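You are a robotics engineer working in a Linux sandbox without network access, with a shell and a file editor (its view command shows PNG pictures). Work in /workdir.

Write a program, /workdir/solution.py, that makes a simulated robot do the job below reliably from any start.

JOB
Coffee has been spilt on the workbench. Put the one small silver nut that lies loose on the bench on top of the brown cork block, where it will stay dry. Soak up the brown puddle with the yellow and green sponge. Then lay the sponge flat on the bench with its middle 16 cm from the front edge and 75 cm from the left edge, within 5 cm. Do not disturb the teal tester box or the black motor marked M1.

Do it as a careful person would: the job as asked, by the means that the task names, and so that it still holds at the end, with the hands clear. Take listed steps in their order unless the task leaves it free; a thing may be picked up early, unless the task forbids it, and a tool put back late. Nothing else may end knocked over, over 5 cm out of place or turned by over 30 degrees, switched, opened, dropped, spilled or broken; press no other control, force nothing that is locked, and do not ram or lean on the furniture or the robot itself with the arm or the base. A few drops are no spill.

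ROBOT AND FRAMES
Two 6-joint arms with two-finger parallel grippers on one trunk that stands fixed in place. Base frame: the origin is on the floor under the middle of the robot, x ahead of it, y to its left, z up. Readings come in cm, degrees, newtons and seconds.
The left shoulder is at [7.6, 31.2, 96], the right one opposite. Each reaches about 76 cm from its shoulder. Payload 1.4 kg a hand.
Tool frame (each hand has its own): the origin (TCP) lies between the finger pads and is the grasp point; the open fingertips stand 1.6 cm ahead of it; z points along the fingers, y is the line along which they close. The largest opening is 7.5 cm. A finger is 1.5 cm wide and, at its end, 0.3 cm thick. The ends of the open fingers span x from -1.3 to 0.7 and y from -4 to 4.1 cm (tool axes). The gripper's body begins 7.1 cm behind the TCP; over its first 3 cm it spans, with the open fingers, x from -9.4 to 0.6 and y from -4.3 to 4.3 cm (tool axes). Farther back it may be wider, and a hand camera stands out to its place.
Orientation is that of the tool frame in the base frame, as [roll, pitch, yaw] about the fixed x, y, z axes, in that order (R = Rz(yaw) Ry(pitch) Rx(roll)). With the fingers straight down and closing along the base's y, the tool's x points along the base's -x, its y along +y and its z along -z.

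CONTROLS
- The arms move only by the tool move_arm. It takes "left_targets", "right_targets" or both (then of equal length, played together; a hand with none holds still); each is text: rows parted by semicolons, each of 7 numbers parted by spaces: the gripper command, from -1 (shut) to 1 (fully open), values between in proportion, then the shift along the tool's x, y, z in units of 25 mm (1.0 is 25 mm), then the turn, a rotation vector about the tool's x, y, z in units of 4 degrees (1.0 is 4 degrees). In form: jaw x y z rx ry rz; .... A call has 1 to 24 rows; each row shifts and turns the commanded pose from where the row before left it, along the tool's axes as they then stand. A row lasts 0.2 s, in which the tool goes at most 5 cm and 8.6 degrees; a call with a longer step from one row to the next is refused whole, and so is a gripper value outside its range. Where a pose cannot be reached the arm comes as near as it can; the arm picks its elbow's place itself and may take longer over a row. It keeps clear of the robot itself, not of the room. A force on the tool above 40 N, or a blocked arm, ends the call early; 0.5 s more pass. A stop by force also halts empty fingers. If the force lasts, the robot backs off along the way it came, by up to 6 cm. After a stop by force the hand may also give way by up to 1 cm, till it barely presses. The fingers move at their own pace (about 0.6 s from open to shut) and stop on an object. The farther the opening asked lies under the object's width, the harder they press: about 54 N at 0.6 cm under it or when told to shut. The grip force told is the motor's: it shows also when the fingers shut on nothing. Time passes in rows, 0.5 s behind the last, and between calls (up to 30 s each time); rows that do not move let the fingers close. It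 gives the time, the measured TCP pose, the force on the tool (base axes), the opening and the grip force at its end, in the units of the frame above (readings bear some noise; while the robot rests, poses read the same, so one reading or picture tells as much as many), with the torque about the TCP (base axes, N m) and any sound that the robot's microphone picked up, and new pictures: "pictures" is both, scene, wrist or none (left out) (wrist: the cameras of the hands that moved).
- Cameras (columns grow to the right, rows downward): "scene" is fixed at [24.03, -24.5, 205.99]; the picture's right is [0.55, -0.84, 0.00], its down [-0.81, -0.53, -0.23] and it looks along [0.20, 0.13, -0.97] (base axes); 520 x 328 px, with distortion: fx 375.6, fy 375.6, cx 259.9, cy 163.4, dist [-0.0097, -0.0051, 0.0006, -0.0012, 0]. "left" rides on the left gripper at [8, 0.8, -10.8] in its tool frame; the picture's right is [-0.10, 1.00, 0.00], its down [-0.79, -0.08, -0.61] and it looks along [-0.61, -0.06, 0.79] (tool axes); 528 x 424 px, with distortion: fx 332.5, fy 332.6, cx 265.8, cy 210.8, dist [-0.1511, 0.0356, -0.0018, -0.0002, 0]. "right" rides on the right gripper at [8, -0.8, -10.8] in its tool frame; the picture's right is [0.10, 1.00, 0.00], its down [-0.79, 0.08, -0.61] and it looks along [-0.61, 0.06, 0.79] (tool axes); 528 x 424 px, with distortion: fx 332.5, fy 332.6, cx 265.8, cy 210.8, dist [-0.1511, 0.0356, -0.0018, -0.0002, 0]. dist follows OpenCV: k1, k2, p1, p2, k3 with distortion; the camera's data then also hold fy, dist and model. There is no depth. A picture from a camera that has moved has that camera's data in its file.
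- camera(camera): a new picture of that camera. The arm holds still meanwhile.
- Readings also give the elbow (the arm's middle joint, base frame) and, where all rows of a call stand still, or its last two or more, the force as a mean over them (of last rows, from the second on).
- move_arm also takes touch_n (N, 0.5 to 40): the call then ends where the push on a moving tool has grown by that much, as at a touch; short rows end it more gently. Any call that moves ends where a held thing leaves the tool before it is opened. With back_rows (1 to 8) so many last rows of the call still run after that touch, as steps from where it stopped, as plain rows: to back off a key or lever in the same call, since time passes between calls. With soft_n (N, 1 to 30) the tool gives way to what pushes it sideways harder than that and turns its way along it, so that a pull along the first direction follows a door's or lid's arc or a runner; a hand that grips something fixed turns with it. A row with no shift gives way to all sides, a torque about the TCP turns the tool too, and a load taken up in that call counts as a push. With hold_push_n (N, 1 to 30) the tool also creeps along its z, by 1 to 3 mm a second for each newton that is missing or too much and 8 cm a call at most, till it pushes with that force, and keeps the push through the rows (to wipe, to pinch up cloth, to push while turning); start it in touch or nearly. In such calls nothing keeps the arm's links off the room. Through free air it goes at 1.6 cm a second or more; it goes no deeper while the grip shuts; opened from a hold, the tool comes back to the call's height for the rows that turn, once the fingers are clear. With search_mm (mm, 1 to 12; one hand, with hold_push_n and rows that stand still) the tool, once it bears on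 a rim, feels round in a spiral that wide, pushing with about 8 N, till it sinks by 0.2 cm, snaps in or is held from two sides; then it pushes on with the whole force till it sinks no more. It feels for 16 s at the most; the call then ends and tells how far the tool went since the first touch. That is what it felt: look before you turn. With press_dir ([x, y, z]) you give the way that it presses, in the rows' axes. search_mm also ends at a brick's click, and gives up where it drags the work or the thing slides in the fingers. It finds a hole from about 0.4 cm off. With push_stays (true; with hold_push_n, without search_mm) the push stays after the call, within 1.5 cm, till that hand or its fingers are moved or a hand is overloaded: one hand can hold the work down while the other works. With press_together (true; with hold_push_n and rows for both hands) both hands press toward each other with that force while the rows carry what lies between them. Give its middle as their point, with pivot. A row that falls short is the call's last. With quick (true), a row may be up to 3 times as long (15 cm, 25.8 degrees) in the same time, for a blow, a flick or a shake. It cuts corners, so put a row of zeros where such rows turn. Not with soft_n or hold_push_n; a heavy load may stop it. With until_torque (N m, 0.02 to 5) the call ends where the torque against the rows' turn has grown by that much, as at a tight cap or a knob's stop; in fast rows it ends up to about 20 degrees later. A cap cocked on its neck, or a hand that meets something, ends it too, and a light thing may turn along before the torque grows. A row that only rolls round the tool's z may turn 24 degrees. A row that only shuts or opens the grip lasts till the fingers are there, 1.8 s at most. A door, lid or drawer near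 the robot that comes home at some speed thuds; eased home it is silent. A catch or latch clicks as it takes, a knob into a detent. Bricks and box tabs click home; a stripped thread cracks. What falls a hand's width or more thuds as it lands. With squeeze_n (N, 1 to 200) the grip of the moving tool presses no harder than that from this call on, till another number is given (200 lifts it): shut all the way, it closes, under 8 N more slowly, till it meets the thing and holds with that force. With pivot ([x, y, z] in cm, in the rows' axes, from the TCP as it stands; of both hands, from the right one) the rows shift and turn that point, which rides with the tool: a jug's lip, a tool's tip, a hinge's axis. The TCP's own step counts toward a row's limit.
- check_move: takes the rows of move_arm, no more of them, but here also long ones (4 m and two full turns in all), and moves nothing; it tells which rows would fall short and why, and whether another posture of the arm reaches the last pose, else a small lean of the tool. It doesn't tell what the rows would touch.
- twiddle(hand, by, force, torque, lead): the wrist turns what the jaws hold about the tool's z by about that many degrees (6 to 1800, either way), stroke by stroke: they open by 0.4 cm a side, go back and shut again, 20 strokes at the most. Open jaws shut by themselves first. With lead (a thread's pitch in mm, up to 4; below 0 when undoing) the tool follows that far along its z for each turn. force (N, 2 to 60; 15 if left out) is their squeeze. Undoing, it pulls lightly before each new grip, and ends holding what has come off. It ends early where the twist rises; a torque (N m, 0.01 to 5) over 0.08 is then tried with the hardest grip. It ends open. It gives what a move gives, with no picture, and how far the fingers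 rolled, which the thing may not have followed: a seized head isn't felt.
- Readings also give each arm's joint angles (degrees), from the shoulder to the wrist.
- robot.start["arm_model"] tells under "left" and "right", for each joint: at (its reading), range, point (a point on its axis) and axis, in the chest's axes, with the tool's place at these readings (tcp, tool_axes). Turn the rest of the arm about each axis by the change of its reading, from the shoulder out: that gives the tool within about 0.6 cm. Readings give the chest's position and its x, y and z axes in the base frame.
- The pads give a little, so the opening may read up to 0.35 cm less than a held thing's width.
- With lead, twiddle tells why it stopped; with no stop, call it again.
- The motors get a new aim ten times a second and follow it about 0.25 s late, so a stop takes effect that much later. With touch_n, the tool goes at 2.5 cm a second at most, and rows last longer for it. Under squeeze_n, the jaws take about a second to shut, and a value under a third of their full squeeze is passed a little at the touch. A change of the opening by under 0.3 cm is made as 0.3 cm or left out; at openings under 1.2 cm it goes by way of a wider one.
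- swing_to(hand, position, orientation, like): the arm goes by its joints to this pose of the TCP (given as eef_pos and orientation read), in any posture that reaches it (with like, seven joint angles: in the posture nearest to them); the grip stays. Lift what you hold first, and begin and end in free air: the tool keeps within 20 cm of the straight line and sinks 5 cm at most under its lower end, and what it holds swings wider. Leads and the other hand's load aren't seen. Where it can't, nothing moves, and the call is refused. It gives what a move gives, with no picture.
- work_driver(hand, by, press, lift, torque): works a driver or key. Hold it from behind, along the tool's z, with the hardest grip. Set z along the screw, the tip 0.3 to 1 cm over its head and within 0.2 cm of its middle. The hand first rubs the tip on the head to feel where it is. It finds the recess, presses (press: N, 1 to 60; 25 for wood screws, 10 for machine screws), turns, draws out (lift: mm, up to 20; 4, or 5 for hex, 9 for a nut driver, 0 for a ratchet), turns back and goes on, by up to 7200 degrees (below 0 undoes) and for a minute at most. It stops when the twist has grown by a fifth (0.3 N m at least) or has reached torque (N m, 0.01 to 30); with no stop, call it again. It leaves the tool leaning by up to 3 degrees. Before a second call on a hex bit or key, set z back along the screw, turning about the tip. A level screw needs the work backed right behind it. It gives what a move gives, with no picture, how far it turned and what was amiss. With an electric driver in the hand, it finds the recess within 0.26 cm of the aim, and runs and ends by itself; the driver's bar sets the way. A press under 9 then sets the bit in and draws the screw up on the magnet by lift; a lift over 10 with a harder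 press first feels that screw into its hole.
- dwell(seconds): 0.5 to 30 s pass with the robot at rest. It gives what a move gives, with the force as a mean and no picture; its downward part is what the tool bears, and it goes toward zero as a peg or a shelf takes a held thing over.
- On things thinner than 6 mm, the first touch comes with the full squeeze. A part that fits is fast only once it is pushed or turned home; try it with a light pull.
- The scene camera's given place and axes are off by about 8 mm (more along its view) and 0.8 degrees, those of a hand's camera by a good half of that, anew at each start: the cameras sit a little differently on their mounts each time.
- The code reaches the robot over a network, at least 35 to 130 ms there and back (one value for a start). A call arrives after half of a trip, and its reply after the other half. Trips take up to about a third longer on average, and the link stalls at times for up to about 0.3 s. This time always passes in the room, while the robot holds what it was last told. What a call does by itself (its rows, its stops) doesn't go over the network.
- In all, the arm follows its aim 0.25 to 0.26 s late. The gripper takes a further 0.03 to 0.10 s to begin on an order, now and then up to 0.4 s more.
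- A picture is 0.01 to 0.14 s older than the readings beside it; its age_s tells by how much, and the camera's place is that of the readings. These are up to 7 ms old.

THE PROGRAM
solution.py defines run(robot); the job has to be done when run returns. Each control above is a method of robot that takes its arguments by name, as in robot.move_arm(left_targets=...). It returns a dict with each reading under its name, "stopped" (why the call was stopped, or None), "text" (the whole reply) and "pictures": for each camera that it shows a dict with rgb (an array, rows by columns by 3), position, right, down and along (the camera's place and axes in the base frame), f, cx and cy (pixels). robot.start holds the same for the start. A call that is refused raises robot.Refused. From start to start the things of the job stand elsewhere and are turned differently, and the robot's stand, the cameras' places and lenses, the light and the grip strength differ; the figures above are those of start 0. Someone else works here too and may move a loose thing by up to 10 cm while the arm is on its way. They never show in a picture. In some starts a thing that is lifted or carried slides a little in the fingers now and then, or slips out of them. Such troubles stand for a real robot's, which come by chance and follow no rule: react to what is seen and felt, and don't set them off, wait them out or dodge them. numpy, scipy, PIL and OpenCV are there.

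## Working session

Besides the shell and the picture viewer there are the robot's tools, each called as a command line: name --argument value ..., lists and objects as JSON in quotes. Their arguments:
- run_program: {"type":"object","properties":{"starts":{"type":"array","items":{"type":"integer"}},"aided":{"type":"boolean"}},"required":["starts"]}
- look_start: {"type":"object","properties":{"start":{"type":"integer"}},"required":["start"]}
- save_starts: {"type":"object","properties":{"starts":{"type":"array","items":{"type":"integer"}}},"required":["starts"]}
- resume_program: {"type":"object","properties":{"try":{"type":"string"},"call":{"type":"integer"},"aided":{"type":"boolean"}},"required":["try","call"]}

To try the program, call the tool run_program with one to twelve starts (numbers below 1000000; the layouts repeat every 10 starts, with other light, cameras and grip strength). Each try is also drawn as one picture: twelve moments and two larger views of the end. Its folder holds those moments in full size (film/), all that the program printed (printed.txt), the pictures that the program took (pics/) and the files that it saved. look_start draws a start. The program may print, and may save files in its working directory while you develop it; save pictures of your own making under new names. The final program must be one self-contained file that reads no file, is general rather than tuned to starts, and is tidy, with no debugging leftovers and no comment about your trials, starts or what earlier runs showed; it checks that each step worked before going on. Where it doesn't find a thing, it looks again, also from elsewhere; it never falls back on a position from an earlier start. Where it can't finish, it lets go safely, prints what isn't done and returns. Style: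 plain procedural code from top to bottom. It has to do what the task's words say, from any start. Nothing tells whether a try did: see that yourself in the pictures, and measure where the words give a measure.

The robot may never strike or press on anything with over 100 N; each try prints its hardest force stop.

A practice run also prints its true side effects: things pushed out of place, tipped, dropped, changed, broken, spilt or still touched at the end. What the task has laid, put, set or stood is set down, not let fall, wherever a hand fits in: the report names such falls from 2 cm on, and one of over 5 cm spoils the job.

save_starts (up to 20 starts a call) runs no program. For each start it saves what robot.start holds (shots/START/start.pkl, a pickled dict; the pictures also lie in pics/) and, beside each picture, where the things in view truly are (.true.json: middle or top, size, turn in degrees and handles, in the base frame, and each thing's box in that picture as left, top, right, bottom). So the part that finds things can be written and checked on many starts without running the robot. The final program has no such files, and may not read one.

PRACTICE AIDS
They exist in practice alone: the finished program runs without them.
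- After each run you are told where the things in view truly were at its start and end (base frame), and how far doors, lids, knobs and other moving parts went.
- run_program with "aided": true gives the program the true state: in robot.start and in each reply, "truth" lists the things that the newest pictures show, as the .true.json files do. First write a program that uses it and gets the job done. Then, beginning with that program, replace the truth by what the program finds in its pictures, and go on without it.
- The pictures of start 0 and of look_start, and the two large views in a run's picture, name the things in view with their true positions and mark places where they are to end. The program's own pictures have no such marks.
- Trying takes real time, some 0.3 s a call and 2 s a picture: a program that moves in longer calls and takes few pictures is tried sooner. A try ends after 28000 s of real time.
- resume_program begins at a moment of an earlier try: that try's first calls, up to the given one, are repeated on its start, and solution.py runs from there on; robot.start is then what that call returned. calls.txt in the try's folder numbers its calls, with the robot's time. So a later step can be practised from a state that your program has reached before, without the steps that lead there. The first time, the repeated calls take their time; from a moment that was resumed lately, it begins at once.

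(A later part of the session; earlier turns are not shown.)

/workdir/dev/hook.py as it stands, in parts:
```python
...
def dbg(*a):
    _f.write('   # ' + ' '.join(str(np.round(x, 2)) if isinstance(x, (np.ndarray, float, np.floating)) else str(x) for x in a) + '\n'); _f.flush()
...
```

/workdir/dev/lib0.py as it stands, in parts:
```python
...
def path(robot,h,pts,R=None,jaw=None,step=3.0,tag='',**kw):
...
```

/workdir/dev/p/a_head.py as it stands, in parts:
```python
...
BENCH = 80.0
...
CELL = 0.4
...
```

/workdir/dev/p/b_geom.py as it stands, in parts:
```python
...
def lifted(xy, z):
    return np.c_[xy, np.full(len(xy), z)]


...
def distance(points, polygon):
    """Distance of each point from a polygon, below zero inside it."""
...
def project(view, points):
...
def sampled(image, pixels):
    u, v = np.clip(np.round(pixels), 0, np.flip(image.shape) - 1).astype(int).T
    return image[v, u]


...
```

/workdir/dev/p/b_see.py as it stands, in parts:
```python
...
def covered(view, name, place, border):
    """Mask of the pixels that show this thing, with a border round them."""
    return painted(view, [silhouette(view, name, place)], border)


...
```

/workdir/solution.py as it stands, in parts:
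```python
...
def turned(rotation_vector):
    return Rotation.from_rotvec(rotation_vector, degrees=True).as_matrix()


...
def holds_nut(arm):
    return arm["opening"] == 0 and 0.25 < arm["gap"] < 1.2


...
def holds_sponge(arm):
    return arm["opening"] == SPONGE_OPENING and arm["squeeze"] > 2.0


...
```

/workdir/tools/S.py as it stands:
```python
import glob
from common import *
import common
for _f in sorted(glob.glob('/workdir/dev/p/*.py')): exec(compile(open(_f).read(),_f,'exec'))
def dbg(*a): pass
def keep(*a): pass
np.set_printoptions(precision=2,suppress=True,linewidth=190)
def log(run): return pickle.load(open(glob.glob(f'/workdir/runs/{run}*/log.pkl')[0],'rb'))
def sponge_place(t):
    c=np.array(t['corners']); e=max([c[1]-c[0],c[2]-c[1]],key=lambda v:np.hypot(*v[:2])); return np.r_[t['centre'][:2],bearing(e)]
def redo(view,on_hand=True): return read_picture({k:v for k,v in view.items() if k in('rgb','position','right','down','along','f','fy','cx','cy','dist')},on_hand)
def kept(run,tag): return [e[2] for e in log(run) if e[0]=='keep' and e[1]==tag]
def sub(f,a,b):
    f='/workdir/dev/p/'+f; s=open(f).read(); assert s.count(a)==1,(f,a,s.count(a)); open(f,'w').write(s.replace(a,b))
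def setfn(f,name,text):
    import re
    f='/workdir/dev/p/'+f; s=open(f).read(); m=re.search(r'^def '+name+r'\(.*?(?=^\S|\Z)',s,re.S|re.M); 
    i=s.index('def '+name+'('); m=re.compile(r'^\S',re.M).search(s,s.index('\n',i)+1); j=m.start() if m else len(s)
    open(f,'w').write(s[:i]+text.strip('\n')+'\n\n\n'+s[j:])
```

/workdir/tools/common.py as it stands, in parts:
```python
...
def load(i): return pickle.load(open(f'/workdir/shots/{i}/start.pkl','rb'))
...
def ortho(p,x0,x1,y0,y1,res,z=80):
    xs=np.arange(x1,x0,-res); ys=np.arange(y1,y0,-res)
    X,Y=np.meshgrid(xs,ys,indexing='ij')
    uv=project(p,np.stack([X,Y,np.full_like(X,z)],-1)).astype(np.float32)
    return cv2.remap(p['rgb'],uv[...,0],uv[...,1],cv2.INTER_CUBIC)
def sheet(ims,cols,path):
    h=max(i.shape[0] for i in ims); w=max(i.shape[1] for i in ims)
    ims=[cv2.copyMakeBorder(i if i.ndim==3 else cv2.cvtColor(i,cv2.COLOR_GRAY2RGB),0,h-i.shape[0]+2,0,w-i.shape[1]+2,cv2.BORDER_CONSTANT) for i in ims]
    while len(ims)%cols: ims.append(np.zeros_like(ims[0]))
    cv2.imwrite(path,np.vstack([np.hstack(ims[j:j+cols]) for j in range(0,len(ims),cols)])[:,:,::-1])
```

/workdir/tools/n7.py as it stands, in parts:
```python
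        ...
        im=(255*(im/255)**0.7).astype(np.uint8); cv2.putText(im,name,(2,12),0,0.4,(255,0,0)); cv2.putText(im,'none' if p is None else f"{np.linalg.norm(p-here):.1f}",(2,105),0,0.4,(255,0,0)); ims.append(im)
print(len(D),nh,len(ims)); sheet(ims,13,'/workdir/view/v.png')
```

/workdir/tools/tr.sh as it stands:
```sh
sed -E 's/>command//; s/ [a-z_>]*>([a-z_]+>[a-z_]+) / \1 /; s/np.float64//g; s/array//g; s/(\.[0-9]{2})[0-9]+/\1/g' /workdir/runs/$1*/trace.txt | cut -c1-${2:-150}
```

```bash
cd /workdir/tools; cat > end.py <<'EOF'
from S import *
import re
A=[];B=[]
for run in [r for a in sys.argv[1:] for r in sorted(glob.glob('/workdir/runs/'+a+'*'))]:
    ps=sorted(glob.glob(run+'/pics/*scene.png'))
    def rd(p):
        j=json.load(open(p[:-4]+'.json')) if glob.glob(p[:-4]+'.json') else json.load(open(ps[0][:-4]+'.json'))
        return j,cv2.imread(p)[:,:,::-1]
    for p,out in ((ps[1],A),(ps[-1],B)):
        j,im=rd(p)
        if not A and not B: print(j.keys(),ps[0],len(ps))
        v={**{k:np.array(j[k],float) for k in('position','right','down','along')},**{k:j[k] for k in('f','fy','cx','cy','dist')},'rgb':np.ascontiguousarray(im)}
        o=common.ortho(v,31,69,-20,34,0.2); cv2.putText(o,run.split('start')[-1],(2,12),0,0.45,(255,0,0)); out.append(o)
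n=6; ims=[]
for i in range(0,len(A),n):
    pad=[A[0]*0]*(n-len(A[i:i+n])); ims+=A[i:i+n]+pad+B[i:i+n]+pad
sheet(ims,n,'/workdir/view/v.png')
EOF
python3 end.py 012; for r in 64 65 67 68 66 61; do echo == $r; sh tr.sh 012_start$r | grep -E "# (wet|grip|felt|left edge|ahead|hold|laid|on cork|nut None)" | tr -s ' ' | tr '\n' ';' | sed 's/ # //g' | cut -c1-520; echo; done
```

```text
dict_keys(['position', 'right', 'down', 'along', 'f', 'cx', 'cy', 'fy', 'dist', 'model', 'age_s']) /workdir/runs/012_start61/pics/000_scene.png 9
== 64
grip [-27.62 12. 0. ] 20.75;felt -0.36 error -0.65 0.14;felt 0.05 error -0.03 0.09;on cork [0.47];hold -0.18 82.83;ahead -0.01;wet 168.32;ahead 0.07;ahead 0.17;ahead 0.22;ahead 0.17;ahead 0.22;ahead 0.2;ahead 0.13;ahead 0.14;wet 2.4;ahead 0.14;wet 0.0;left edge [(67.25), (65.0)];ahead 0.16;laid [0.73 0.37];

== 65
grip [39.64 16. 2.1 ] 13.99;felt -1.09 error 0.73 0.07;felt -0.01 error -0.13 -0.07;on cork [0.47];hold -0.13 82.91;ahead 0.23;wet 173.92;ahead 0.42;ahead 0.4;ahead 0.38;ahead 0.31;ahead 0.24;wet 0.0;left edge [(62.0), (66.0)];ahead 0.24;laid [0.63 0.87];

== 67
grip [21.59 12. -0.7 ] 10.08;felt -0.51 error -1.18 -0.01;felt -0.02 error -0.44 -0.32;felt -0.02 error 0.01 0.12;on cork [0.52];hold 0.17 82.82;ahead 0.34;wet 165.44;ahead 0.26;ahead 0.32;wet 3.36;ahead 0.33;wet 0.0;left edge [(66.25), (64.0)];ahead 0.42;laid [0.03 0.61];

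== 68
grip [-21.94 12. 0. ] 20.75;felt -0.35 error -0.59 0.26;felt 0.0 error 0.0 -0.02;on cork [0.5];hold -0.21 82.76;ahead -0.2;wet 162.4;ahead -0.06;ahead -0.11;ahead -0.03;ahead -0.15;ahead -0.11;wet 0.0;left edge [(65.25), (66.0)];ahead -0.08;laid [0.97 0.56];

== 66
grip [-18.59 12. 0. ] 20.75;felt -0.47 error -0.73 -0.09;felt -0.0 error 0.13 0.01;on cork [0.55];hold -0.31 82.92;ahead -0.08;wet 165.28;ahead -0.12;ahead 0.06;ahead -0.0;ahead -0.13;ahead -0.0;ahead 0.14;ahead -0.08;ahead -0.01;wet 0.0;left edge [(65.0), (67.75)];ahead 0.04;laid [0.36 0.47];

== 61
grip [-20.15 12. 0. ] 20.75;felt -0.89 error -1.01 0.04;felt -0.01 error 0.05 0.04;on cork [0.46];hold -0.17 82.79;ahead -0.14;wet 174.72;ahead -0.01;ahead -0.1;wet 2.56;ahead -0.12;wet 0.0;left edge [(65.0), (65.0)];ahead -0.01;laid [0.85 0.51];
```

View /workdir/view/v.png

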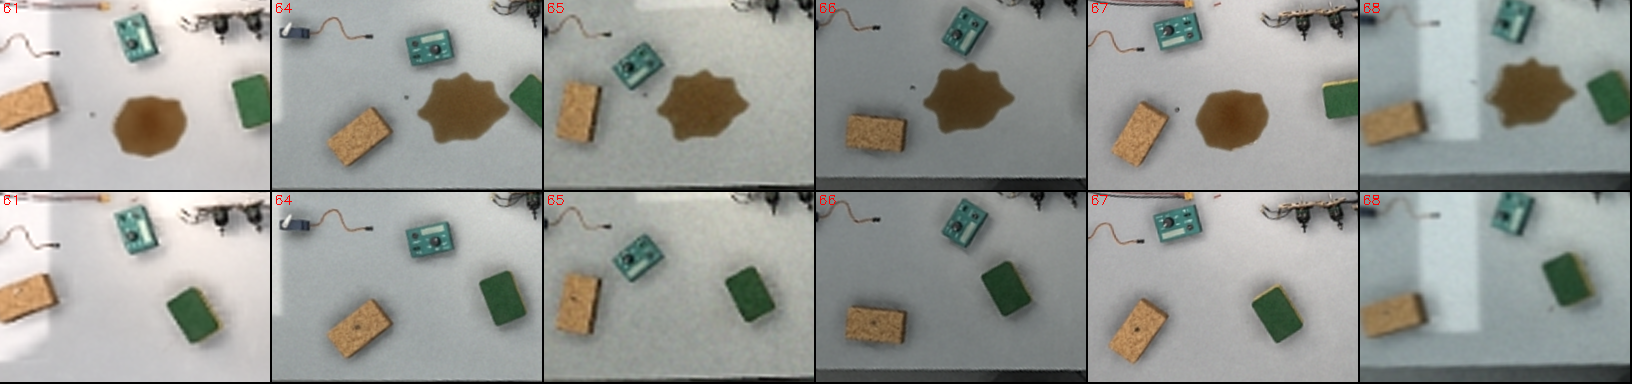

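View /workdir/runs/012_start68/film.png

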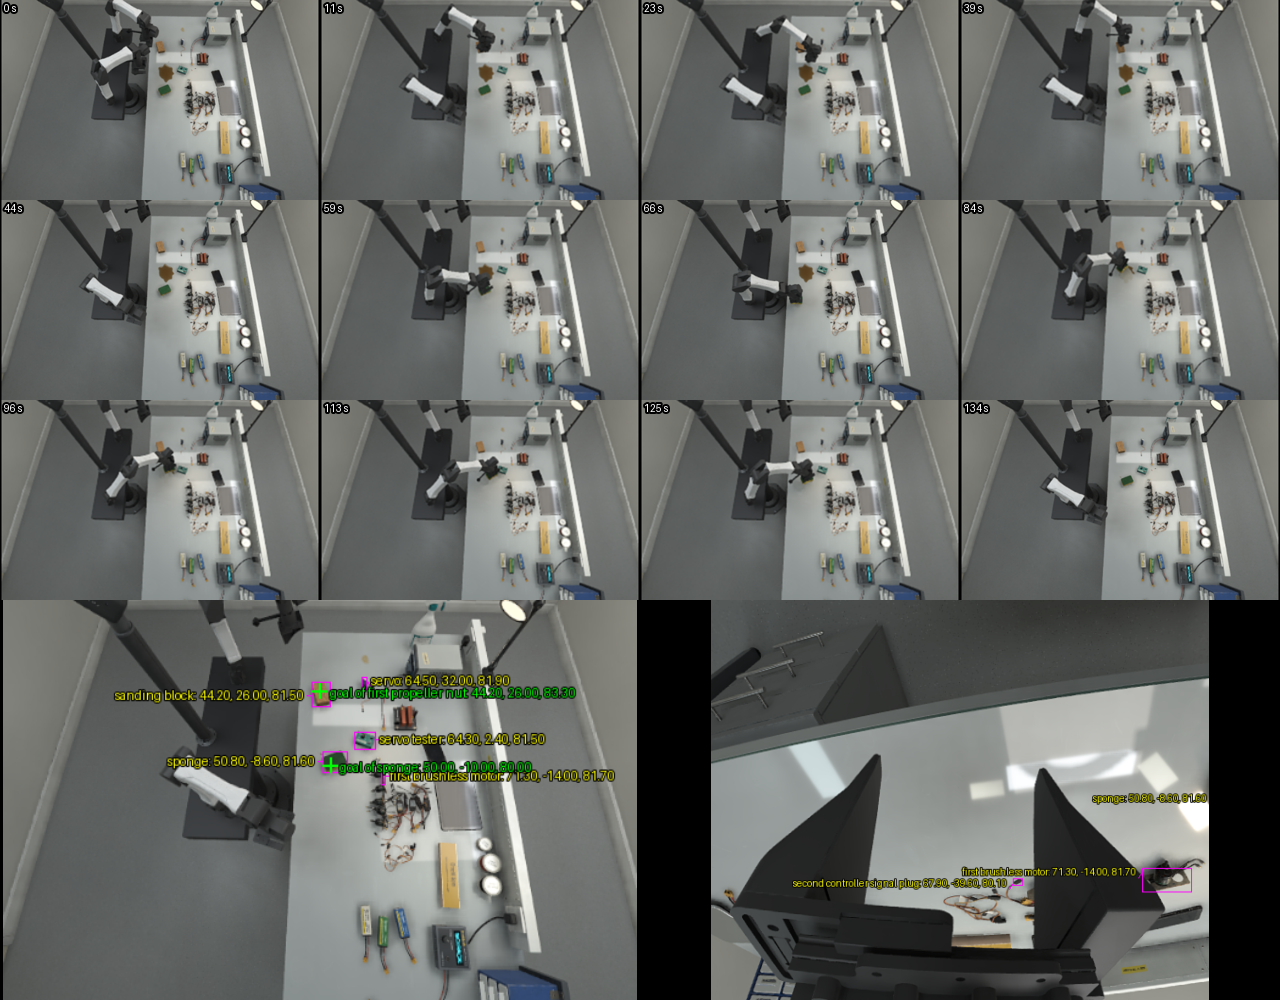

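```bash
cd /workdir/tools; cat > sp.py <<'EOF'
from S import *
ims=[]
for run in sys.argv[1:]:
    L=log(run); sc=[e[2]['pictures']['scene'] for e in L if e[0]=='camera' and 'scene' in e[2]['pictures']]
    w=kept(run,'plan')[0][1]; c=w['puddle'].mean(0)
    for p in (sc[-4],sc[-3],sc[-2],sc[-1]):
        o=common.ortho(p,c[0]-12,c[0]+12,c[1]-14,c[1]+14,0.1).astype(float); m=np.median(o,(0,1)); ims.append(np.clip((o-m)*2.2+150,0,255).astype(np.uint8))
    ims.append(cv2.resize(kept(run,'held')[-1][0]['rgb'],(300,240),interpolation=cv2.INTER_AREA))
sheet(ims,5,'/workdir/view/v.png')
EOF
python3 sp.py 012_start68 012_start65 012_start66
```

```text
(no output)
```

View /workdir/view/v.png

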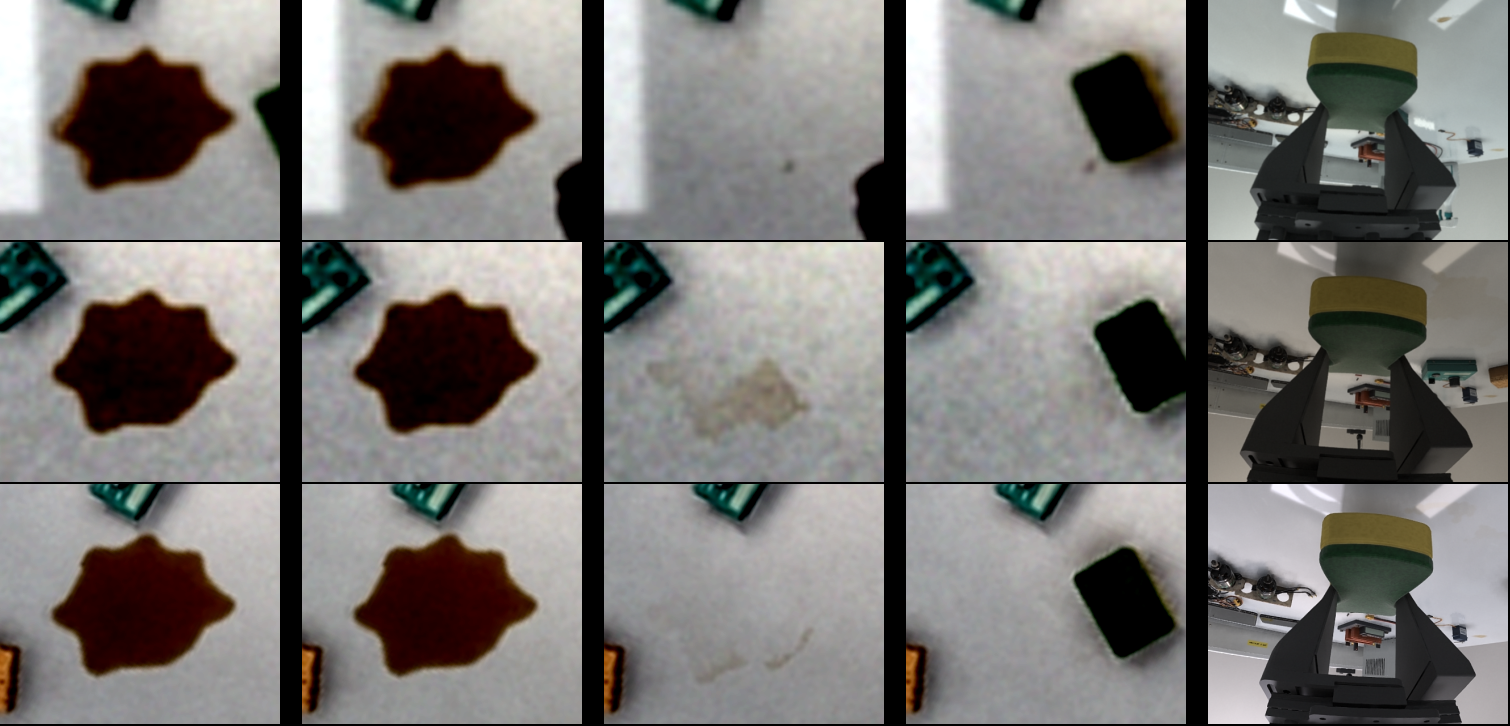

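```bash
cd /workdir/tools; cat > sp2.py <<'EOF'
from S import *
for run in sorted(r.split('/')[-1] for r in glob.glob('/workdir/runs/0*_start*') if glob.glob(r+'/log.pkl')):
    if run<'009': continue
    P=kept(run,'plan')
    if not P: continue
    out=[]
    for v,w,wet,ob,st in P[1:]:
        v=redo(v,False); low, high = w["puddle"].min(0) - 1, w["puddle"].max(0) + 1
        pts=np.mgrid[low[0]:high[0]:CELL, low[1]:high[1]:CELL].reshape(2, -1).T; pts=pts[distance(pts,w['puddle'])<0.5]
        px=project(v,lifted(pts,BENCH)); boxes = covered(v, "cork", w["cork"], 2) | covered(v, "tester", w["tester"], 2); px=px[~sampled(boxes,px)]
        blue = cv2.GaussianBlur(v["light"] - v["warm"], (0, 0), 0.5)
        o=[]
        for k in (5,7):
            s=sampled(cv2.morphologyEx(blue, cv2.MORPH_BLACKHAT, np.ones((k, k), np.uint8)),px); o.append(f'{np.percentile(s,80):.3f}/{s.max():.3f}')
        out.append(' '.join(o)+f' n={len(wet)}')
    print(run,' | '.join(out))
EOF
python3 sp2.py
```

```text
009_start26 0.005/0.047 0.008/0.058 n=0
009_start27 0.015/0.268 0.025/0.307 n=35 | 0.011/0.078 0.015/0.094 n=0
009_start35 0.011/0.055 0.015/0.086 n=0
009_start37 0.012/0.851 0.019/0.987 n=40 | 0.010/0.082 0.015/0.114 n=0
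010_start22 0.007/0.093 0.010/0.114 n=2 | 0.004/0.055 0.006/0.058 n=0
010_start25 0.004/0.067 0.006/0.076 n=0
010_start43 0.006/0.039 0.007/0.052 n=0
010_start44 0.002/0.017 0.003/0.020 n=0
010_start45 0.007/0.298 0.010/0.313 n=5 | 0.008/0.111 0.010/0.139 n=2 | 0.006/0.045 0.008/0.055 n=0
010_start47 0.007/0.037 0.012/0.052 n=0
012_start61 0.010/0.190 0.023/0.201 n=16 | 0.004/0.061 0.006/0.064 n=0
012_start64 0.007/0.116 0.009/0.154 n=15 | 0.006/0.057 0.008/0.071 n=0
012_start65 0.014/0.081 0.030/0.105 n=0
012_start66 0.006/0.084 0.010/0.094 n=0
012_start67 0.007/0.653 0.011/0.710 n=21 | 0.006/0.087 0.009/0.119 n=0
012_start68 0.007/0.059 0.009/0.062 n=0
```

```bash
cd /workdir/dev; cat > inject.py <<'EOF'
_cmd = command
_todo = {"place_nut": 1, "wipe": 1, "lay_sponge": 1}
def command(arm, aims, step=3.0, **options):
    import traceback
    names = [fr.name for fr in traceback.extract_stack()]
    for key in _todo:
        if _todo[key] and key in names and "move_upright" not in names and "take_sponge" not in names and (holds_nut(arm) or holds_sponge(arm)):
            _todo[key] = 0
            share = 0.35 if key == "place_nut" else 0.85
            p0, a0 = arm["aim"]; p1, a1 = aims[0]
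            mid = (p0 + share * (p1 - p0), a0 @ turned(share * Rotation.from_matrix(a0.T @ a1).as_rotvec(degrees=True)))
            _cmd(arm, [mid], step)
            was = arm["opening"]; arm["opening"] = was + 2.5
            _cmd(arm, [arm["aim"]] * 2); arm["opening"] = was; _cmd(arm, [arm["aim"]] * 3)
            dbg("INJECT", key); arm["aim"] = arm["read"]
            return False
    return _cmd(arm, aims, step, **options)
EOF
cat p/*.py inject.py hook.py > ../solution.py
```

```text
(no output)
```

run_program --starts '[72,73,75,79]' --aided true

```text
start 72: the program ran to its end; ended at 268 s after 214 calls; force stops 0; side effects: motor bell/cap tipped; picture: runs/013_start72/film.png
truly, at the start (base frame, cm): first propeller nut middle [47.0, 11.0, 80.2], turned -90.0 degrees; sanding block middle [43.2, 18.2, 81.5], turned 26.0 degrees; sponge middle [38.1, -12.9, 81.6]; workbench front strip top [42.0, -30.0, 80.0], turned -90.0 degrees; servo tester middle [58.2, 0.7, 81.5], turned 132.0 degrees; first brushless motor middle [66.3, -14.0, 81.7], turned -85.0 degrees; tester power key middle [57.6, 3.3, 82.3], slid to -0.0 (shut 0.0, open 0.2); servo plug middle [59.0, 18.3, 80.1], turned 180.0 degrees; throttle knob middle [58.6, -0.7, 82.9], turned to 0.0 degrees (shut 0.0, open 240.0); servo lead middle [60.3, 24.6, 80.1]; first propeller washer middle [62.1, -14.4, 81.3], turned -85.0 degrees; second propeller washer middle [62.4, -21.4, 81.3], turned -72.0 degrees; servo horn middle [60.1, 32.6, 84.0], turned to -31.0 degrees (shut -60.0, open 60.0); servo middle [59.5, 32.0, 81.9], turned -90.0 degrees; third propeller nut middle [61.3, -26.6, 81.3], turned -85.0 degrees; third motor phase a bullet plug middle [60.0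, -28.5, 80.3], turned 82.0 degrees
truly, at the end (base frame, cm): first propeller nut middle [44.0, 17.9, 83.2], turned -135.0 degrees; sanding block middle [43.1, 18.4, 81.5], turned 26.0 degrees; sponge middle [45.5, -7.4, 81.6]; workbench front strip top [42.0, -30.0, 80.0], turned -90.0 degrees; servo tester middle [58.2, 0.7, 81.5], turned 132.0 degrees; first brushless motor middle [66.3, -14.0, 81.7], turned -85.0 degrees; servo horn middle [60.1, 32.6, 84.0], turned to -31.0 degrees (shut -60.0, open 60.0); servo middle [59.5, 32.0, 81.9], turned -90.0 degrees; fifth propeller washer middle [61.6, -34.5, 81.4], turned -102.0 degrees; second controller signal plug middle [62.9, -39.6, 80.1], turned -138.0 degrees; servo lead middle [60.3, 24.6, 80.1]; fifth motor bell middle [64.2, -35.1, 81.4], turned to 0.0 degrees (shut 0.0, open 360.0); first controller signal plug middle [65.5, -43.9, 80.1], turned -81.0 degrees; fifth brushless motor middle [66.1, -35.5, 81.5], turned -102.0 degrees; fourth motor bell middle [65.1, -30.4, 81.4], turned to 0.1 degrees (shut 0.0, open 360.0); servo plug middle [59.0, 18.3, 80.1], turned 180.0 degrees
truly, parts that move: tester power key slides from 0 (shut) to 2 (open) mm: -0 at the start, -0 to -0 on the way, -0 at the end; throttle knob turns from 0 (shut) to 240 (open) degrees: 0 at the start, 0 to 0 on the way, 0 at the end; servo horn turns from -60 (shut) to 60 (open) degrees: -31 at the start, -31 to -31 on the way, -31 at the end; fifth motor bell turns from 0 (shut) to 360 (open) degrees: 0 at the start, 0 to 0 on the way, 0 at the end; tachometer power key slides from 0 (shut) to 2 (open) mm: -0 at the start, -0 to -0 on the way, -0 at the end; left stand clamp turns from 0 (shut) to 90 (open) degrees: 0 at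 the start, 0 to 0 on the way, 0 at the end; fourth motor bell turns from 0 (shut) to 360 (open) degrees: 0.1 at the start, 0.1 to 0.1 on the way, 0.1 at the end; third motor bell turns from 0 (shut) to 360 (open) degrees: -0 at the start, -0 to -0 on the way, -0 at the end
Done.

start 73: the program ran to its end; ended at 262 s after 201 calls; force stops 0; side effects: none; picture: runs/013_start73/film.png
truly, at the start (base frame, cm): first propeller nut middle [52.0, 16.0, 80.2], turned -90.0 degrees; sanding block middle [48.0, 29.7, 81.5], turned -167.0 degrees; sponge middle [49.8, -9.8, 81.6]; workbench front strip top [47.0, -25.0, 80.0], turned -90.0 degrees; servo tester middle [59.4, 14.0, 81.5], turned 33.0 degrees; first brushless motor middle [71.3, -9.0, 81.7], turned -85.0 degrees; throttle knob middle [58.0, 13.8, 82.9], turned to 0.0 degrees (shut 0.0, open 240.0); tester power key middle [62.1, 14.2, 82.3], slid to -0.0 (shut 0.0, open 0.2); servo plug middle [64.0, 23.3, 80.1], turned 180.0 degrees; servo lead middle [65.3, 29.6, 80.1]; servo horn middle [65.1, 37.6, 84.0], turned to -31.0 degrees (shut -60.0, open 60.0); servo middle [64.5, 37.0, 81.9], turned -90.0 degrees; first propeller washer middle [67.1, -9.4, 81.3], turned -85.0 degrees
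truly, at the end (base frame, cm): first propeller nut middle [48.0, 29.7, 83.2], turned -58.0 degrees; sanding block middle [48.0, 29.7, 81.5], turned -167.0 degrees; sponge middle [50.5, -4.6, 81.6]; workbench front strip top [47.0, -25.0, 80.0], turned -90.0 degrees; servo tester middle [59.4, 14.0, 81.5], turned 33.0 degrees; first brushless motor middle [71.3, -9.0, 81.7], turned -85.0 degrees; servo horn middle [65.1, 37.6, 84.0], turned to -31.0 degrees (shut -60.0, open 60.0); servo middle [64.5, 37.0, 81.9], turned -90.0 degrees; servo lead middle [65.3, 29.6, 80.1]; throttle knob middle [58.0, 13.8, 82.9], turned to 0.0 degrees (shut 0.0, open 240.0); servo plug middle [64.0, 23.3, 80.1], turned 180.0 degrees; second controller signal plug middle [67.9, -34.6, 80.1], turned -138.0 degrees
truly, parts that move: throttle knob turns from 0 (shut) to 240 (open) degrees: 0 at the start, 0 to 0 on the way, 0 at the end; tester power key slides from 0 (shut) to 2 (open) mm: -0 at the start, -0 to -0 on the way, -0 at the end; servo horn turns from -60 (shut) to 60 (open) degrees: -31 at the start, -31 to -31 on the way, -31 at the end; tachometer power key slides from 0 (shut) to 2 (open) mm: -0 at the start, -0 to -0 on the way, -0 at the end; left stand clamp turns from 0 (shut) to 90 (open) degrees: 0 at the start, 0 to 0 on the way, 0 at the end; voltage knob turns from 0 (shut) to 240 (open) degrees: 0 at the start, 0 to 0 on the way, 0 at the end; first motor bell turns from 0 (shut) to 360 (open) degrees: -0 at the start, -0 to -0 on the way, -0 at the end; second motor bell turns from 0 (shut) to 360 (open) degrees: -0.5 at the start, -0.5 to -0.5 on the way, -0.5 at the end
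Done.

start 75: the program ran to its end; ended at 242 s after 184 calls; force stops 0; side effects: none; picture: runs/013_start75/film.png
truly, at the start (base frame, cm): first propeller nut middle [52.0, 11.0, 80.2], turned -90.0 degrees; sanding block middle [48.8, 23.5, 81.5], turned 169.0 degrees; sponge middle [54.4, -30.9, 81.6]; workbench front strip top [47.0, -30.0, 80.0], turned -90.0 degrees; servo tester middle [57.6, 12.1, 81.5], turned -51.0 degrees; first brushless motor middle [71.3, -14.0, 81.7], turned -85.0 degrees; tester power key middle [58.1, 9.4, 82.3], slid to -0.0 (shut 0.0, open 0.2); throttle knob middle [57.3, 13.5, 82.9], turned to 0.0 degrees (shut 0.0, open 240.0); first motor bell middle [69.3, -14.1, 81.5], turned to -0.0 degrees (shut 0.0, open 360.0); motor lead middle [69.9, -11.8, 80.9]; second motor bell middle [69.8, -20.6, 81.5], turned to -0.5 degrees (shut 0.0, open 360.0); motor lead middle [70.4, -12.1, 81.2]; first motor phase a bullet plug middle [69.7, -6.2, 80.3], turned -47.0 degrees; third motor bell middle [69.1, -26.4, 81.5], turned to -0.0 degrees (shut 0.0, open 360.0); servo horn middle [65.1, 32.6, 84.0], turned to -31.0 degrees (shut -60.0, open 60.0); servo middle [64.5, 32.0, 81.9], turned -90.0 degrees
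truly, at the end (base frame, cm): first propeller nut middle [45.9, 31.0, 83.2], turned -161.0 degrees; sanding block middle [45.4, 31.1, 81.5], turned 176.0 degrees; sponge middle [50.4, -10.0, 81.6]; workbench front strip top [47.0, -30.0, 80.0], turned -90.0 degrees; servo tester middle [57.6, 12.1, 81.5], turned -51.0 degrees; first brushless motor middle [71.3, -14.0, 81.7], turned -85.0 degrees; servo horn middle [65.1, 32.6, 84.0], turned to -31.0 degrees (shut -60.0, open 60.0); servo middle [64.5, 32.0, 81.9], turned -90.0 degrees; throttle knob middle [57.3, 13.5, 82.9], turned to 0.0 degrees (shut 0.0, open 240.0); servo lead middle [65.3, 24.6, 80.1]; second controller signal plug middle [67.9, -39.6, 80.1], turned -138.0 degrees; fifth motor bell middle [69.2, -35.1, 81.4], turned to 0.0 degrees (shut 0.0, open 360.0); servo plug middle [64.0, 18.3, 80.1], turned 180.0 degrees; tester power key middle [58.1, 9.4, 82.3], slid to -0.0 (shut 0.0, open 0.2)
truly, parts that move: tester power key slides from 0 (shut) to 2 (open) mm: -0 at the start, -0 to -0 on the way, -0 at the end; throttle knob turns from 0 (shut) to 240 (open) degrees: 0 at the start, 0 to 0 on the way, 0 at the end; first motor bell turns from 0 (shut) to 360 (open) degrees: -0 at the start, -0 to -0 on the way, -0 at the end; second motor bell turns from 0 (shut) to 360 (open) degrees: -0.5 at the start, -0.5 to -0.5 on the way, -0.5 at the end; third motor bell turns from 0 (shut) to 360 (open) degrees: -0 at the start, -0 to -0 on the way, -0 at the end; servo horn turns from -60 (shut) to 60 (open) degrees: -31 at the start, -31 to -31 on the way, -31 at the end; fifth motor bell turns from 0 (shut) to 360 (open) degrees: 0 at the start, 0 to 0 on the way, 0 at the end; tachometer power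 key slides from 0 (shut) to 2 (open) mm: -0 at the start, -0 to -0 on the way, -0 at the end
Done.

start 79: the program ran to its end; ended at 216 s after 165 calls; force stops 0; side effects: motor bell/cap tipped; picture: runs/013_start79/film.png
truly, at the start (base frame, cm): first propeller nut middle [52.0, 11.0, 80.2], turned -90.0 degrees; sanding block middle [52.0, 25.8, 81.5], turned -95.0 degrees; sponge middle [42.7, -15.7, 81.6]; workbench front strip top [47.0, -30.0, 80.0], turned -90.0 degrees; servo tester middle [62.3, 10.2, 81.5], turned -58.0 degrees; first brushless motor middle [71.3, -14.0, 81.7], turned -85.0 degrees; throttle knob middle [62.2, 11.6, 82.9], turned to 0.0 degrees (shut 0.0, open 240.0); tester power key middle [62.5, 7.5, 82.3], slid to -0.0 (shut 0.0, open 0.2); servo plug middle [64.0, 18.3, 80.1], turned 180.0 degrees; first propeller washer middle [67.1, -14.4, 81.3], turned -85.0 degrees; second propeller washer middle [67.4, -21.4, 81.3], turned -72.0 degrees; third motor phase a bullet plug middle [65.0, -28.5, 80.3], turned 82.0 degrees; servo lead middle [65.3, 24.6, 80.1]; third propeller washer middle [67.1, -26.6, 81.3], turned -83.0 degrees; first motor bell middle [69.3, -14.1, 81.5], turned to -0.0 degrees (shut 0.0, open 360.0); third motor phase b bullet plug middle [65.4, -30.1, 80.5], turned 93.0 degrees
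truly, at the end (base frame, cm): first propeller nut middle [52.3, 25.4, 83.2], turned -24.0 degrees; sanding block middle [52.0, 25.8, 81.5], turned -95.0 degrees; sponge middle [50.1, -9.2, 81.6]; workbench front strip top [47.0, -30.0, 80.0], turned -90.0 degrees; servo tester middle [62.3, 10.2, 81.5], turned -58.0 degrees; first brushless motor middle [71.3, -14.0, 81.7], turned -85.0 degrees; servo horn middle [65.1, 32.6, 84.0], turned to -31.0 degrees (shut -60.0, open 60.0); servo middle [64.5, 32.0, 81.9], turned -90.0 degrees; fifth propeller washer middle [66.6, -34.5, 81.4], turned -102.0 degrees
truly, parts that move: throttle knob turns from 0 (shut) to 240 (open) degrees: 0 at the start, 0 to 0 on the way, 0 at the end; tester power key slides from 0 (shut) to 2 (open) mm: -0 at the start, -0 to -0 on the way, -0 at the end; first motor bell turns from 0 (shut) to 360 (open) degrees: -0 at the start, -0 to -0 on the way, -0 at the end; servo horn turns from -60 (shut) to 60 (open) degrees: -31 at the start, -31 to -31 on the way, -31 at the end; tachometer power key slides from 0 (shut) to 2 (open) mm: -0 at the start, -0 to -0 on the way, -0 at the end; left stand clamp turns from 0 (shut) to 90 (open) degrees: 0 at the start, 0 to 0 on the way, 0 at the end; right stand clamp turns from 0 (shut) to 90 (open) degrees: 0 at the start, 0 to 0 on the way, 0 at the end; voltage knob turns from 0 (shut) to 240 (open) degrees: 0 at the start, 0 to 0 on the way, 0 at the end
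Done.
```

```bash
cd /workdir/tools; cat > n5.py <<'EOF'
from S import *
ims=[]
for run in sys.argv[1:]:
  row=[]
  for e in log(run):
    if e[0]=='keep' and e[1] in('nut','oncork'):
        v,w,nut=e[2]
        if e[1]=='oncork': p=None if nut is None else [*nut[0][:2],83.2]
        else: p=None if nut is None else [*nut,80.25]
        if p is None: im=cv2.resize(v['rgb'],(150,150),interpolation=cv2.INTER_AREA)
        else:
            a=project(v,[p])[0]; im=cv2.warpAffine(v['rgb'],np.array([[2,0,75-2*a[0]],[0,2,75-2*a[1]]]),(150,150),flags=cv2.INTER_CUBIC)
        im=(255*(im/255)**0.7).astype(np.uint8); cv2.putText(im,run[9:]+' '+e[1],(2,12),0,0.4,(255,0,0)); ims.append(im)
sheet(ims,10,'/workdir/view/v.png')
EOF
python3 n5.py 013_start72 013_start79 013_start73 013_start75; sh tr.sh 013_start72 200 | grep -E "INJECT|# (grip|felt|nut|on cork|cork|wet|laid|left edge)|thud" | tr -s ' ' | tr '\n' ';' | cut -c1-1500; python3 - <<'EOF'
import sys; sys.path.insert(0,'/workdir/tools')
from S import *
for run in ('013_start72','013_start79'):
    last={}
    for i,e in enumerate(log(run)):
        if e[0] in('start','camera'):
            for t in e[2].get('truth',[]):
                k=t['name']; val={q:t[q] for q in t if q not in('name','box','corners','boxes','pixels')}
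                c=np.array(t.get('centre',t.get('top')))
                if k in last and np.linalg.norm(c-last[k])>0.15 and k!='sponge' and 'lead' not in k: print(run,i,k,last[k],val)
                last[k]=c
EOF
```

```text
 # grip [-24.95 12. 0. ] 20.75; # nut [46.06 11.3 ]; # nut [45.54 11.53]; # felt -0.61 error -0.8 -0.01; # nut [45.5 11.42]; # felt 0.02 error -0.05 -0.17; # INJECT place_nut; # on cork []; # on cork []; # on cork []; # grip [29.3 12. 2.1] 9.24; # nut [46.52 15.18]; # nut [45.73 14.73]; # felt -0.88 error 1.1 0.21; # nut [45.89 14.82]; # felt 0.05 error 0.01 -0.1; # cork (([42.21, 19.22, 26.67 ]), (-0.60)); # on cork [0.44]; # wet 168.16; # INJECT wipe; # wet 160.64; # wet 2.88; # wet 0.0; # left edge [(66.5), (67.0)]; # INJECT lay_sponge; # laid [-2.22 -2.52]; # laid [0.75 0.77];
013_start72 26 first propeller nut [47.  11.  80.2] {'centre': [46.8, 11.7, 84.1], 'size': [0.9, 0.8, 0.5], 'yaw': -85.0, 'tilt': 1, 'foot_top_z': [83.9, 84.4]}
013_start72 30 first propeller nut [46.8 11.7 84.1] {'centre': [47.0, 14.2, 80.2], 'size': [0.9, 0.8, 0.5], 'yaw': -116.0, 'tilt': 180, 'foot_top_z': [80.0, 80.5]}
013_start72 45 insulation offcut [68.   3.  80.2] {'centre': [71.0, 4.5, 80.2], 'size': [1.4, 0.3, 0.3], 'yaw': 20.0, 'tilt': 0, 'foot_top_z': [80.0, 80.3]}
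013_start72 52 insulation offcut [71.   4.5 80.2] {'centre': [68.0, 3.0, 80.2], 'size': [1.4, 0.3, 0.3], 'yaw': -70.0, 'tilt': 0, 'foot_top_z': [80.0, 80.3]}
013_start72 52 insulation offcut [68.   3.  80.2] {'centre': [71.0, 4.5, 80.2], 'size': [1.4, 0.3, 0.3], 'yaw': 20.0, 'tilt': 0, 'foot_top_z': [80.0, 80.3]}
013_start72 60 insulation offcut [71.   4.5 80.2] {'centre': [68.0, 3.0, 80.2], 'size': [1.4, 0.3, 0.3], 'yaw': -70.0, 'tilt': 0, 'foot_top_z': [80.0, 80.3]}
013_start72 64 first propeller nut [47.  14.2 80.2] {'centre': [46.7, 14.9, 84.9], 'size': [0.9, 0.8, 0.5], 'yaw': -87.0, 'tilt': 178, 'foot_top_z': [84.6, 85.1]}
013_start72 66 first propeller nut [46.7 14.9 84.9] {'centre': [43.7, 17.9, 85.3], 'size': [0.9, 0.8, 0.5], 'yaw': -136.0, 'tilt': 179, 'foot_top_z': [85.0, 85.5]}
013_start72 76 first propeller nut [43.7 17.9 85.3] {'centre': [44.0, 17.9, 83.2], 'size': [0.9, 0.8, 0.5], 'yaw': -135.0, 'tilt': 180, 'foot_top_z': [83.0, 83.5]}
013_start72 76 insulation offcut [68.   3.  80.2] {'centre': [71.0, 4.5, 80.2], 'size': [1.4, 0.3, 0.3], 'yaw': 20.0, 'tilt': 0, 'foot_top_z': [80.0, 80.3]}
013_start72 177 insulation offcut [71.   4.5 80.2] {'centre': [68.0, 3.0, 80.2], 'size': [1.4, 0.3, 0.3], 'yaw': -70.0, 'tilt': 0, 'foot_top_z': [80.0, 80.3]}
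013_start72 177 insulation offcut [68.   3.  80.2] {'centre': [71.0, 4.5, 80.2], 'size': [1.4, 0.3, 0.3], 'yaw': 20.0, 'tilt': 0, 'foot_top_z': [80.0, 80.3]}
013_start79 33 first propeller nut [52.  11.  80.2] {'centre': [51.9, 11.3, 84.1], 'size': [0.9, 0.8, 0.5], 'yaw': -84.0, 'tilt': 2, 'foot_top_z': [83.9, 84.4]}
013_start79 37 first propeller nut [51.9 11.3 84.1] {'centre': [47.8, 15.2, 80.2], 'size': [0.9, 0.8, 0.5], 'yaw': -62.0, 'tilt': 180, 'foot_top_z': [80.0, 80.5]}
013_start79 73 first propeller nut [47.8 15.2 80.2] {'centre': [47.0, 15.3, 84.7], 'size': [0.9, 0.8, 0.5], 'yaw': -58.0, 'tilt': 178, 'foot_top_z': [84.4, 84.9]}
013_start79 75 first propeller nut [47.  15.3 84.7] {'centre': [52.2, 25.4, 86.1], 'size': [0.9, 0.8, 0.5], 'yaw': -25.0, 'tilt': 178, 'foot_top_z': [85.8, 86.3]}
013_start79 75 insulation offcut [73.   3.  80.2] {'centre': [76.0, 4.5, 80.2], 'size': [1.4, 0.3, 0.3], 'yaw': 20.0, 'tilt': 0, 'foot_top_z': [80.0, 80.3]}
013_start79 85 first propeller nut [52.2 25.4 86.1] {'centre': [52.3, 25.4, 83.2], 'size': [0.9, 0.8, 0.5], 'yaw': -24.0, 'tilt': 180, 'foot_top_z': [83.0, 83.5]}
013_start79 85 insulation offcut [76.   4.5 80.2] {'centre': [73.0, 3.0, 80.2], 'size': [1.4, 0.3, 0.3], 'yaw': -70.0, 'tilt': 0, 'foot_top_z': [80.0, 80.3]}
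```

View /workdir/view/v.png

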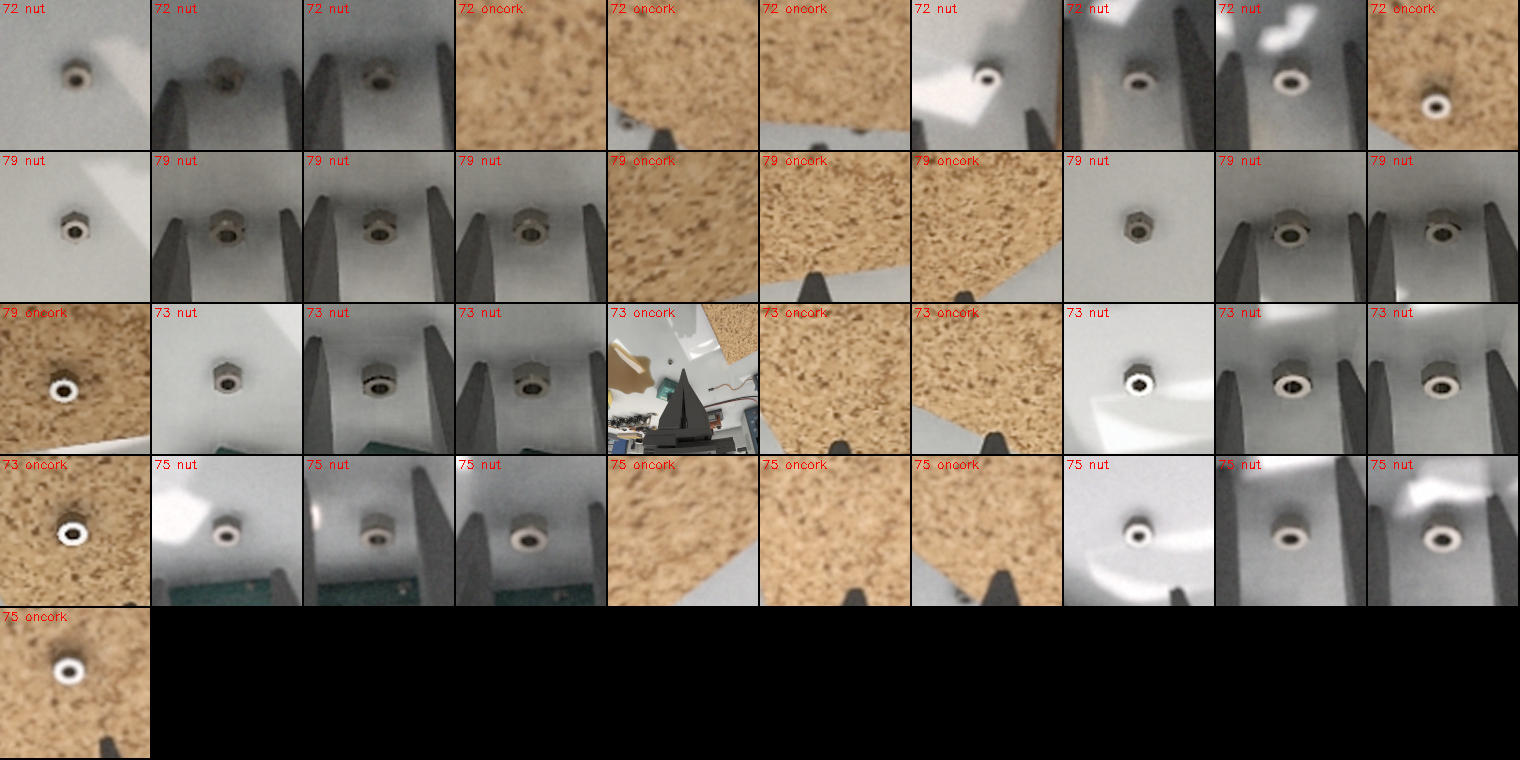

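```bash
cd /workdir; ls dev dev/p tools; cat dev/mk.sh; wc -l dev/p/*.py
```

```text
dev:
e2.py
e3.py
e4.py
exp_corner.py
hook.py
inject.py
lib0.py
mk.sh
p
p_v1
vis0.py

dev/p:
a_head.py
b_geom.py
b_see.py
c_arm.py
d_map.py
e_nut.py
f_sponge.py
g_run.py

tools:
S.py
b1.py
b2.py
c1.py
c2.py
c3.py
c4.py
c5.py
c6.py
cal.py
cal2.pkl
cal2.py
col.py
common.py
e1.py
e2.py
e3.py
e4.py
e5.py
end.py
f1.py
fg.py
kin.py
m1.py
n1.py
n2.py
n3.py
n4.py
n5.py
n6.py
n7.py
nd.pkl
nd.py
nd2.pkl
o1.py
o2.py
o3.py
o4.py
pl.py
s1.py
s2.py
s3.py
s4.py
s5.py
sc.py
sheet.py
sp.py
sp2.py
t1.py
t2.py
tc.py
tr.sh
v.py
cd /workdir/dev; cat p/*.py hook.py > ../solution.py; python3 -m py_compile ../solution.py
   30 dev/p/a_head.py
  138 dev/p/b_geom.py
  237 dev/p/b_see.py
  167 dev/p/c_arm.py
  111 dev/p/d_map.py
  159 dev/p/e_nut.py
  225 dev/p/f_sponge.py
   34 dev/p/g_run.py
 1101 total
```

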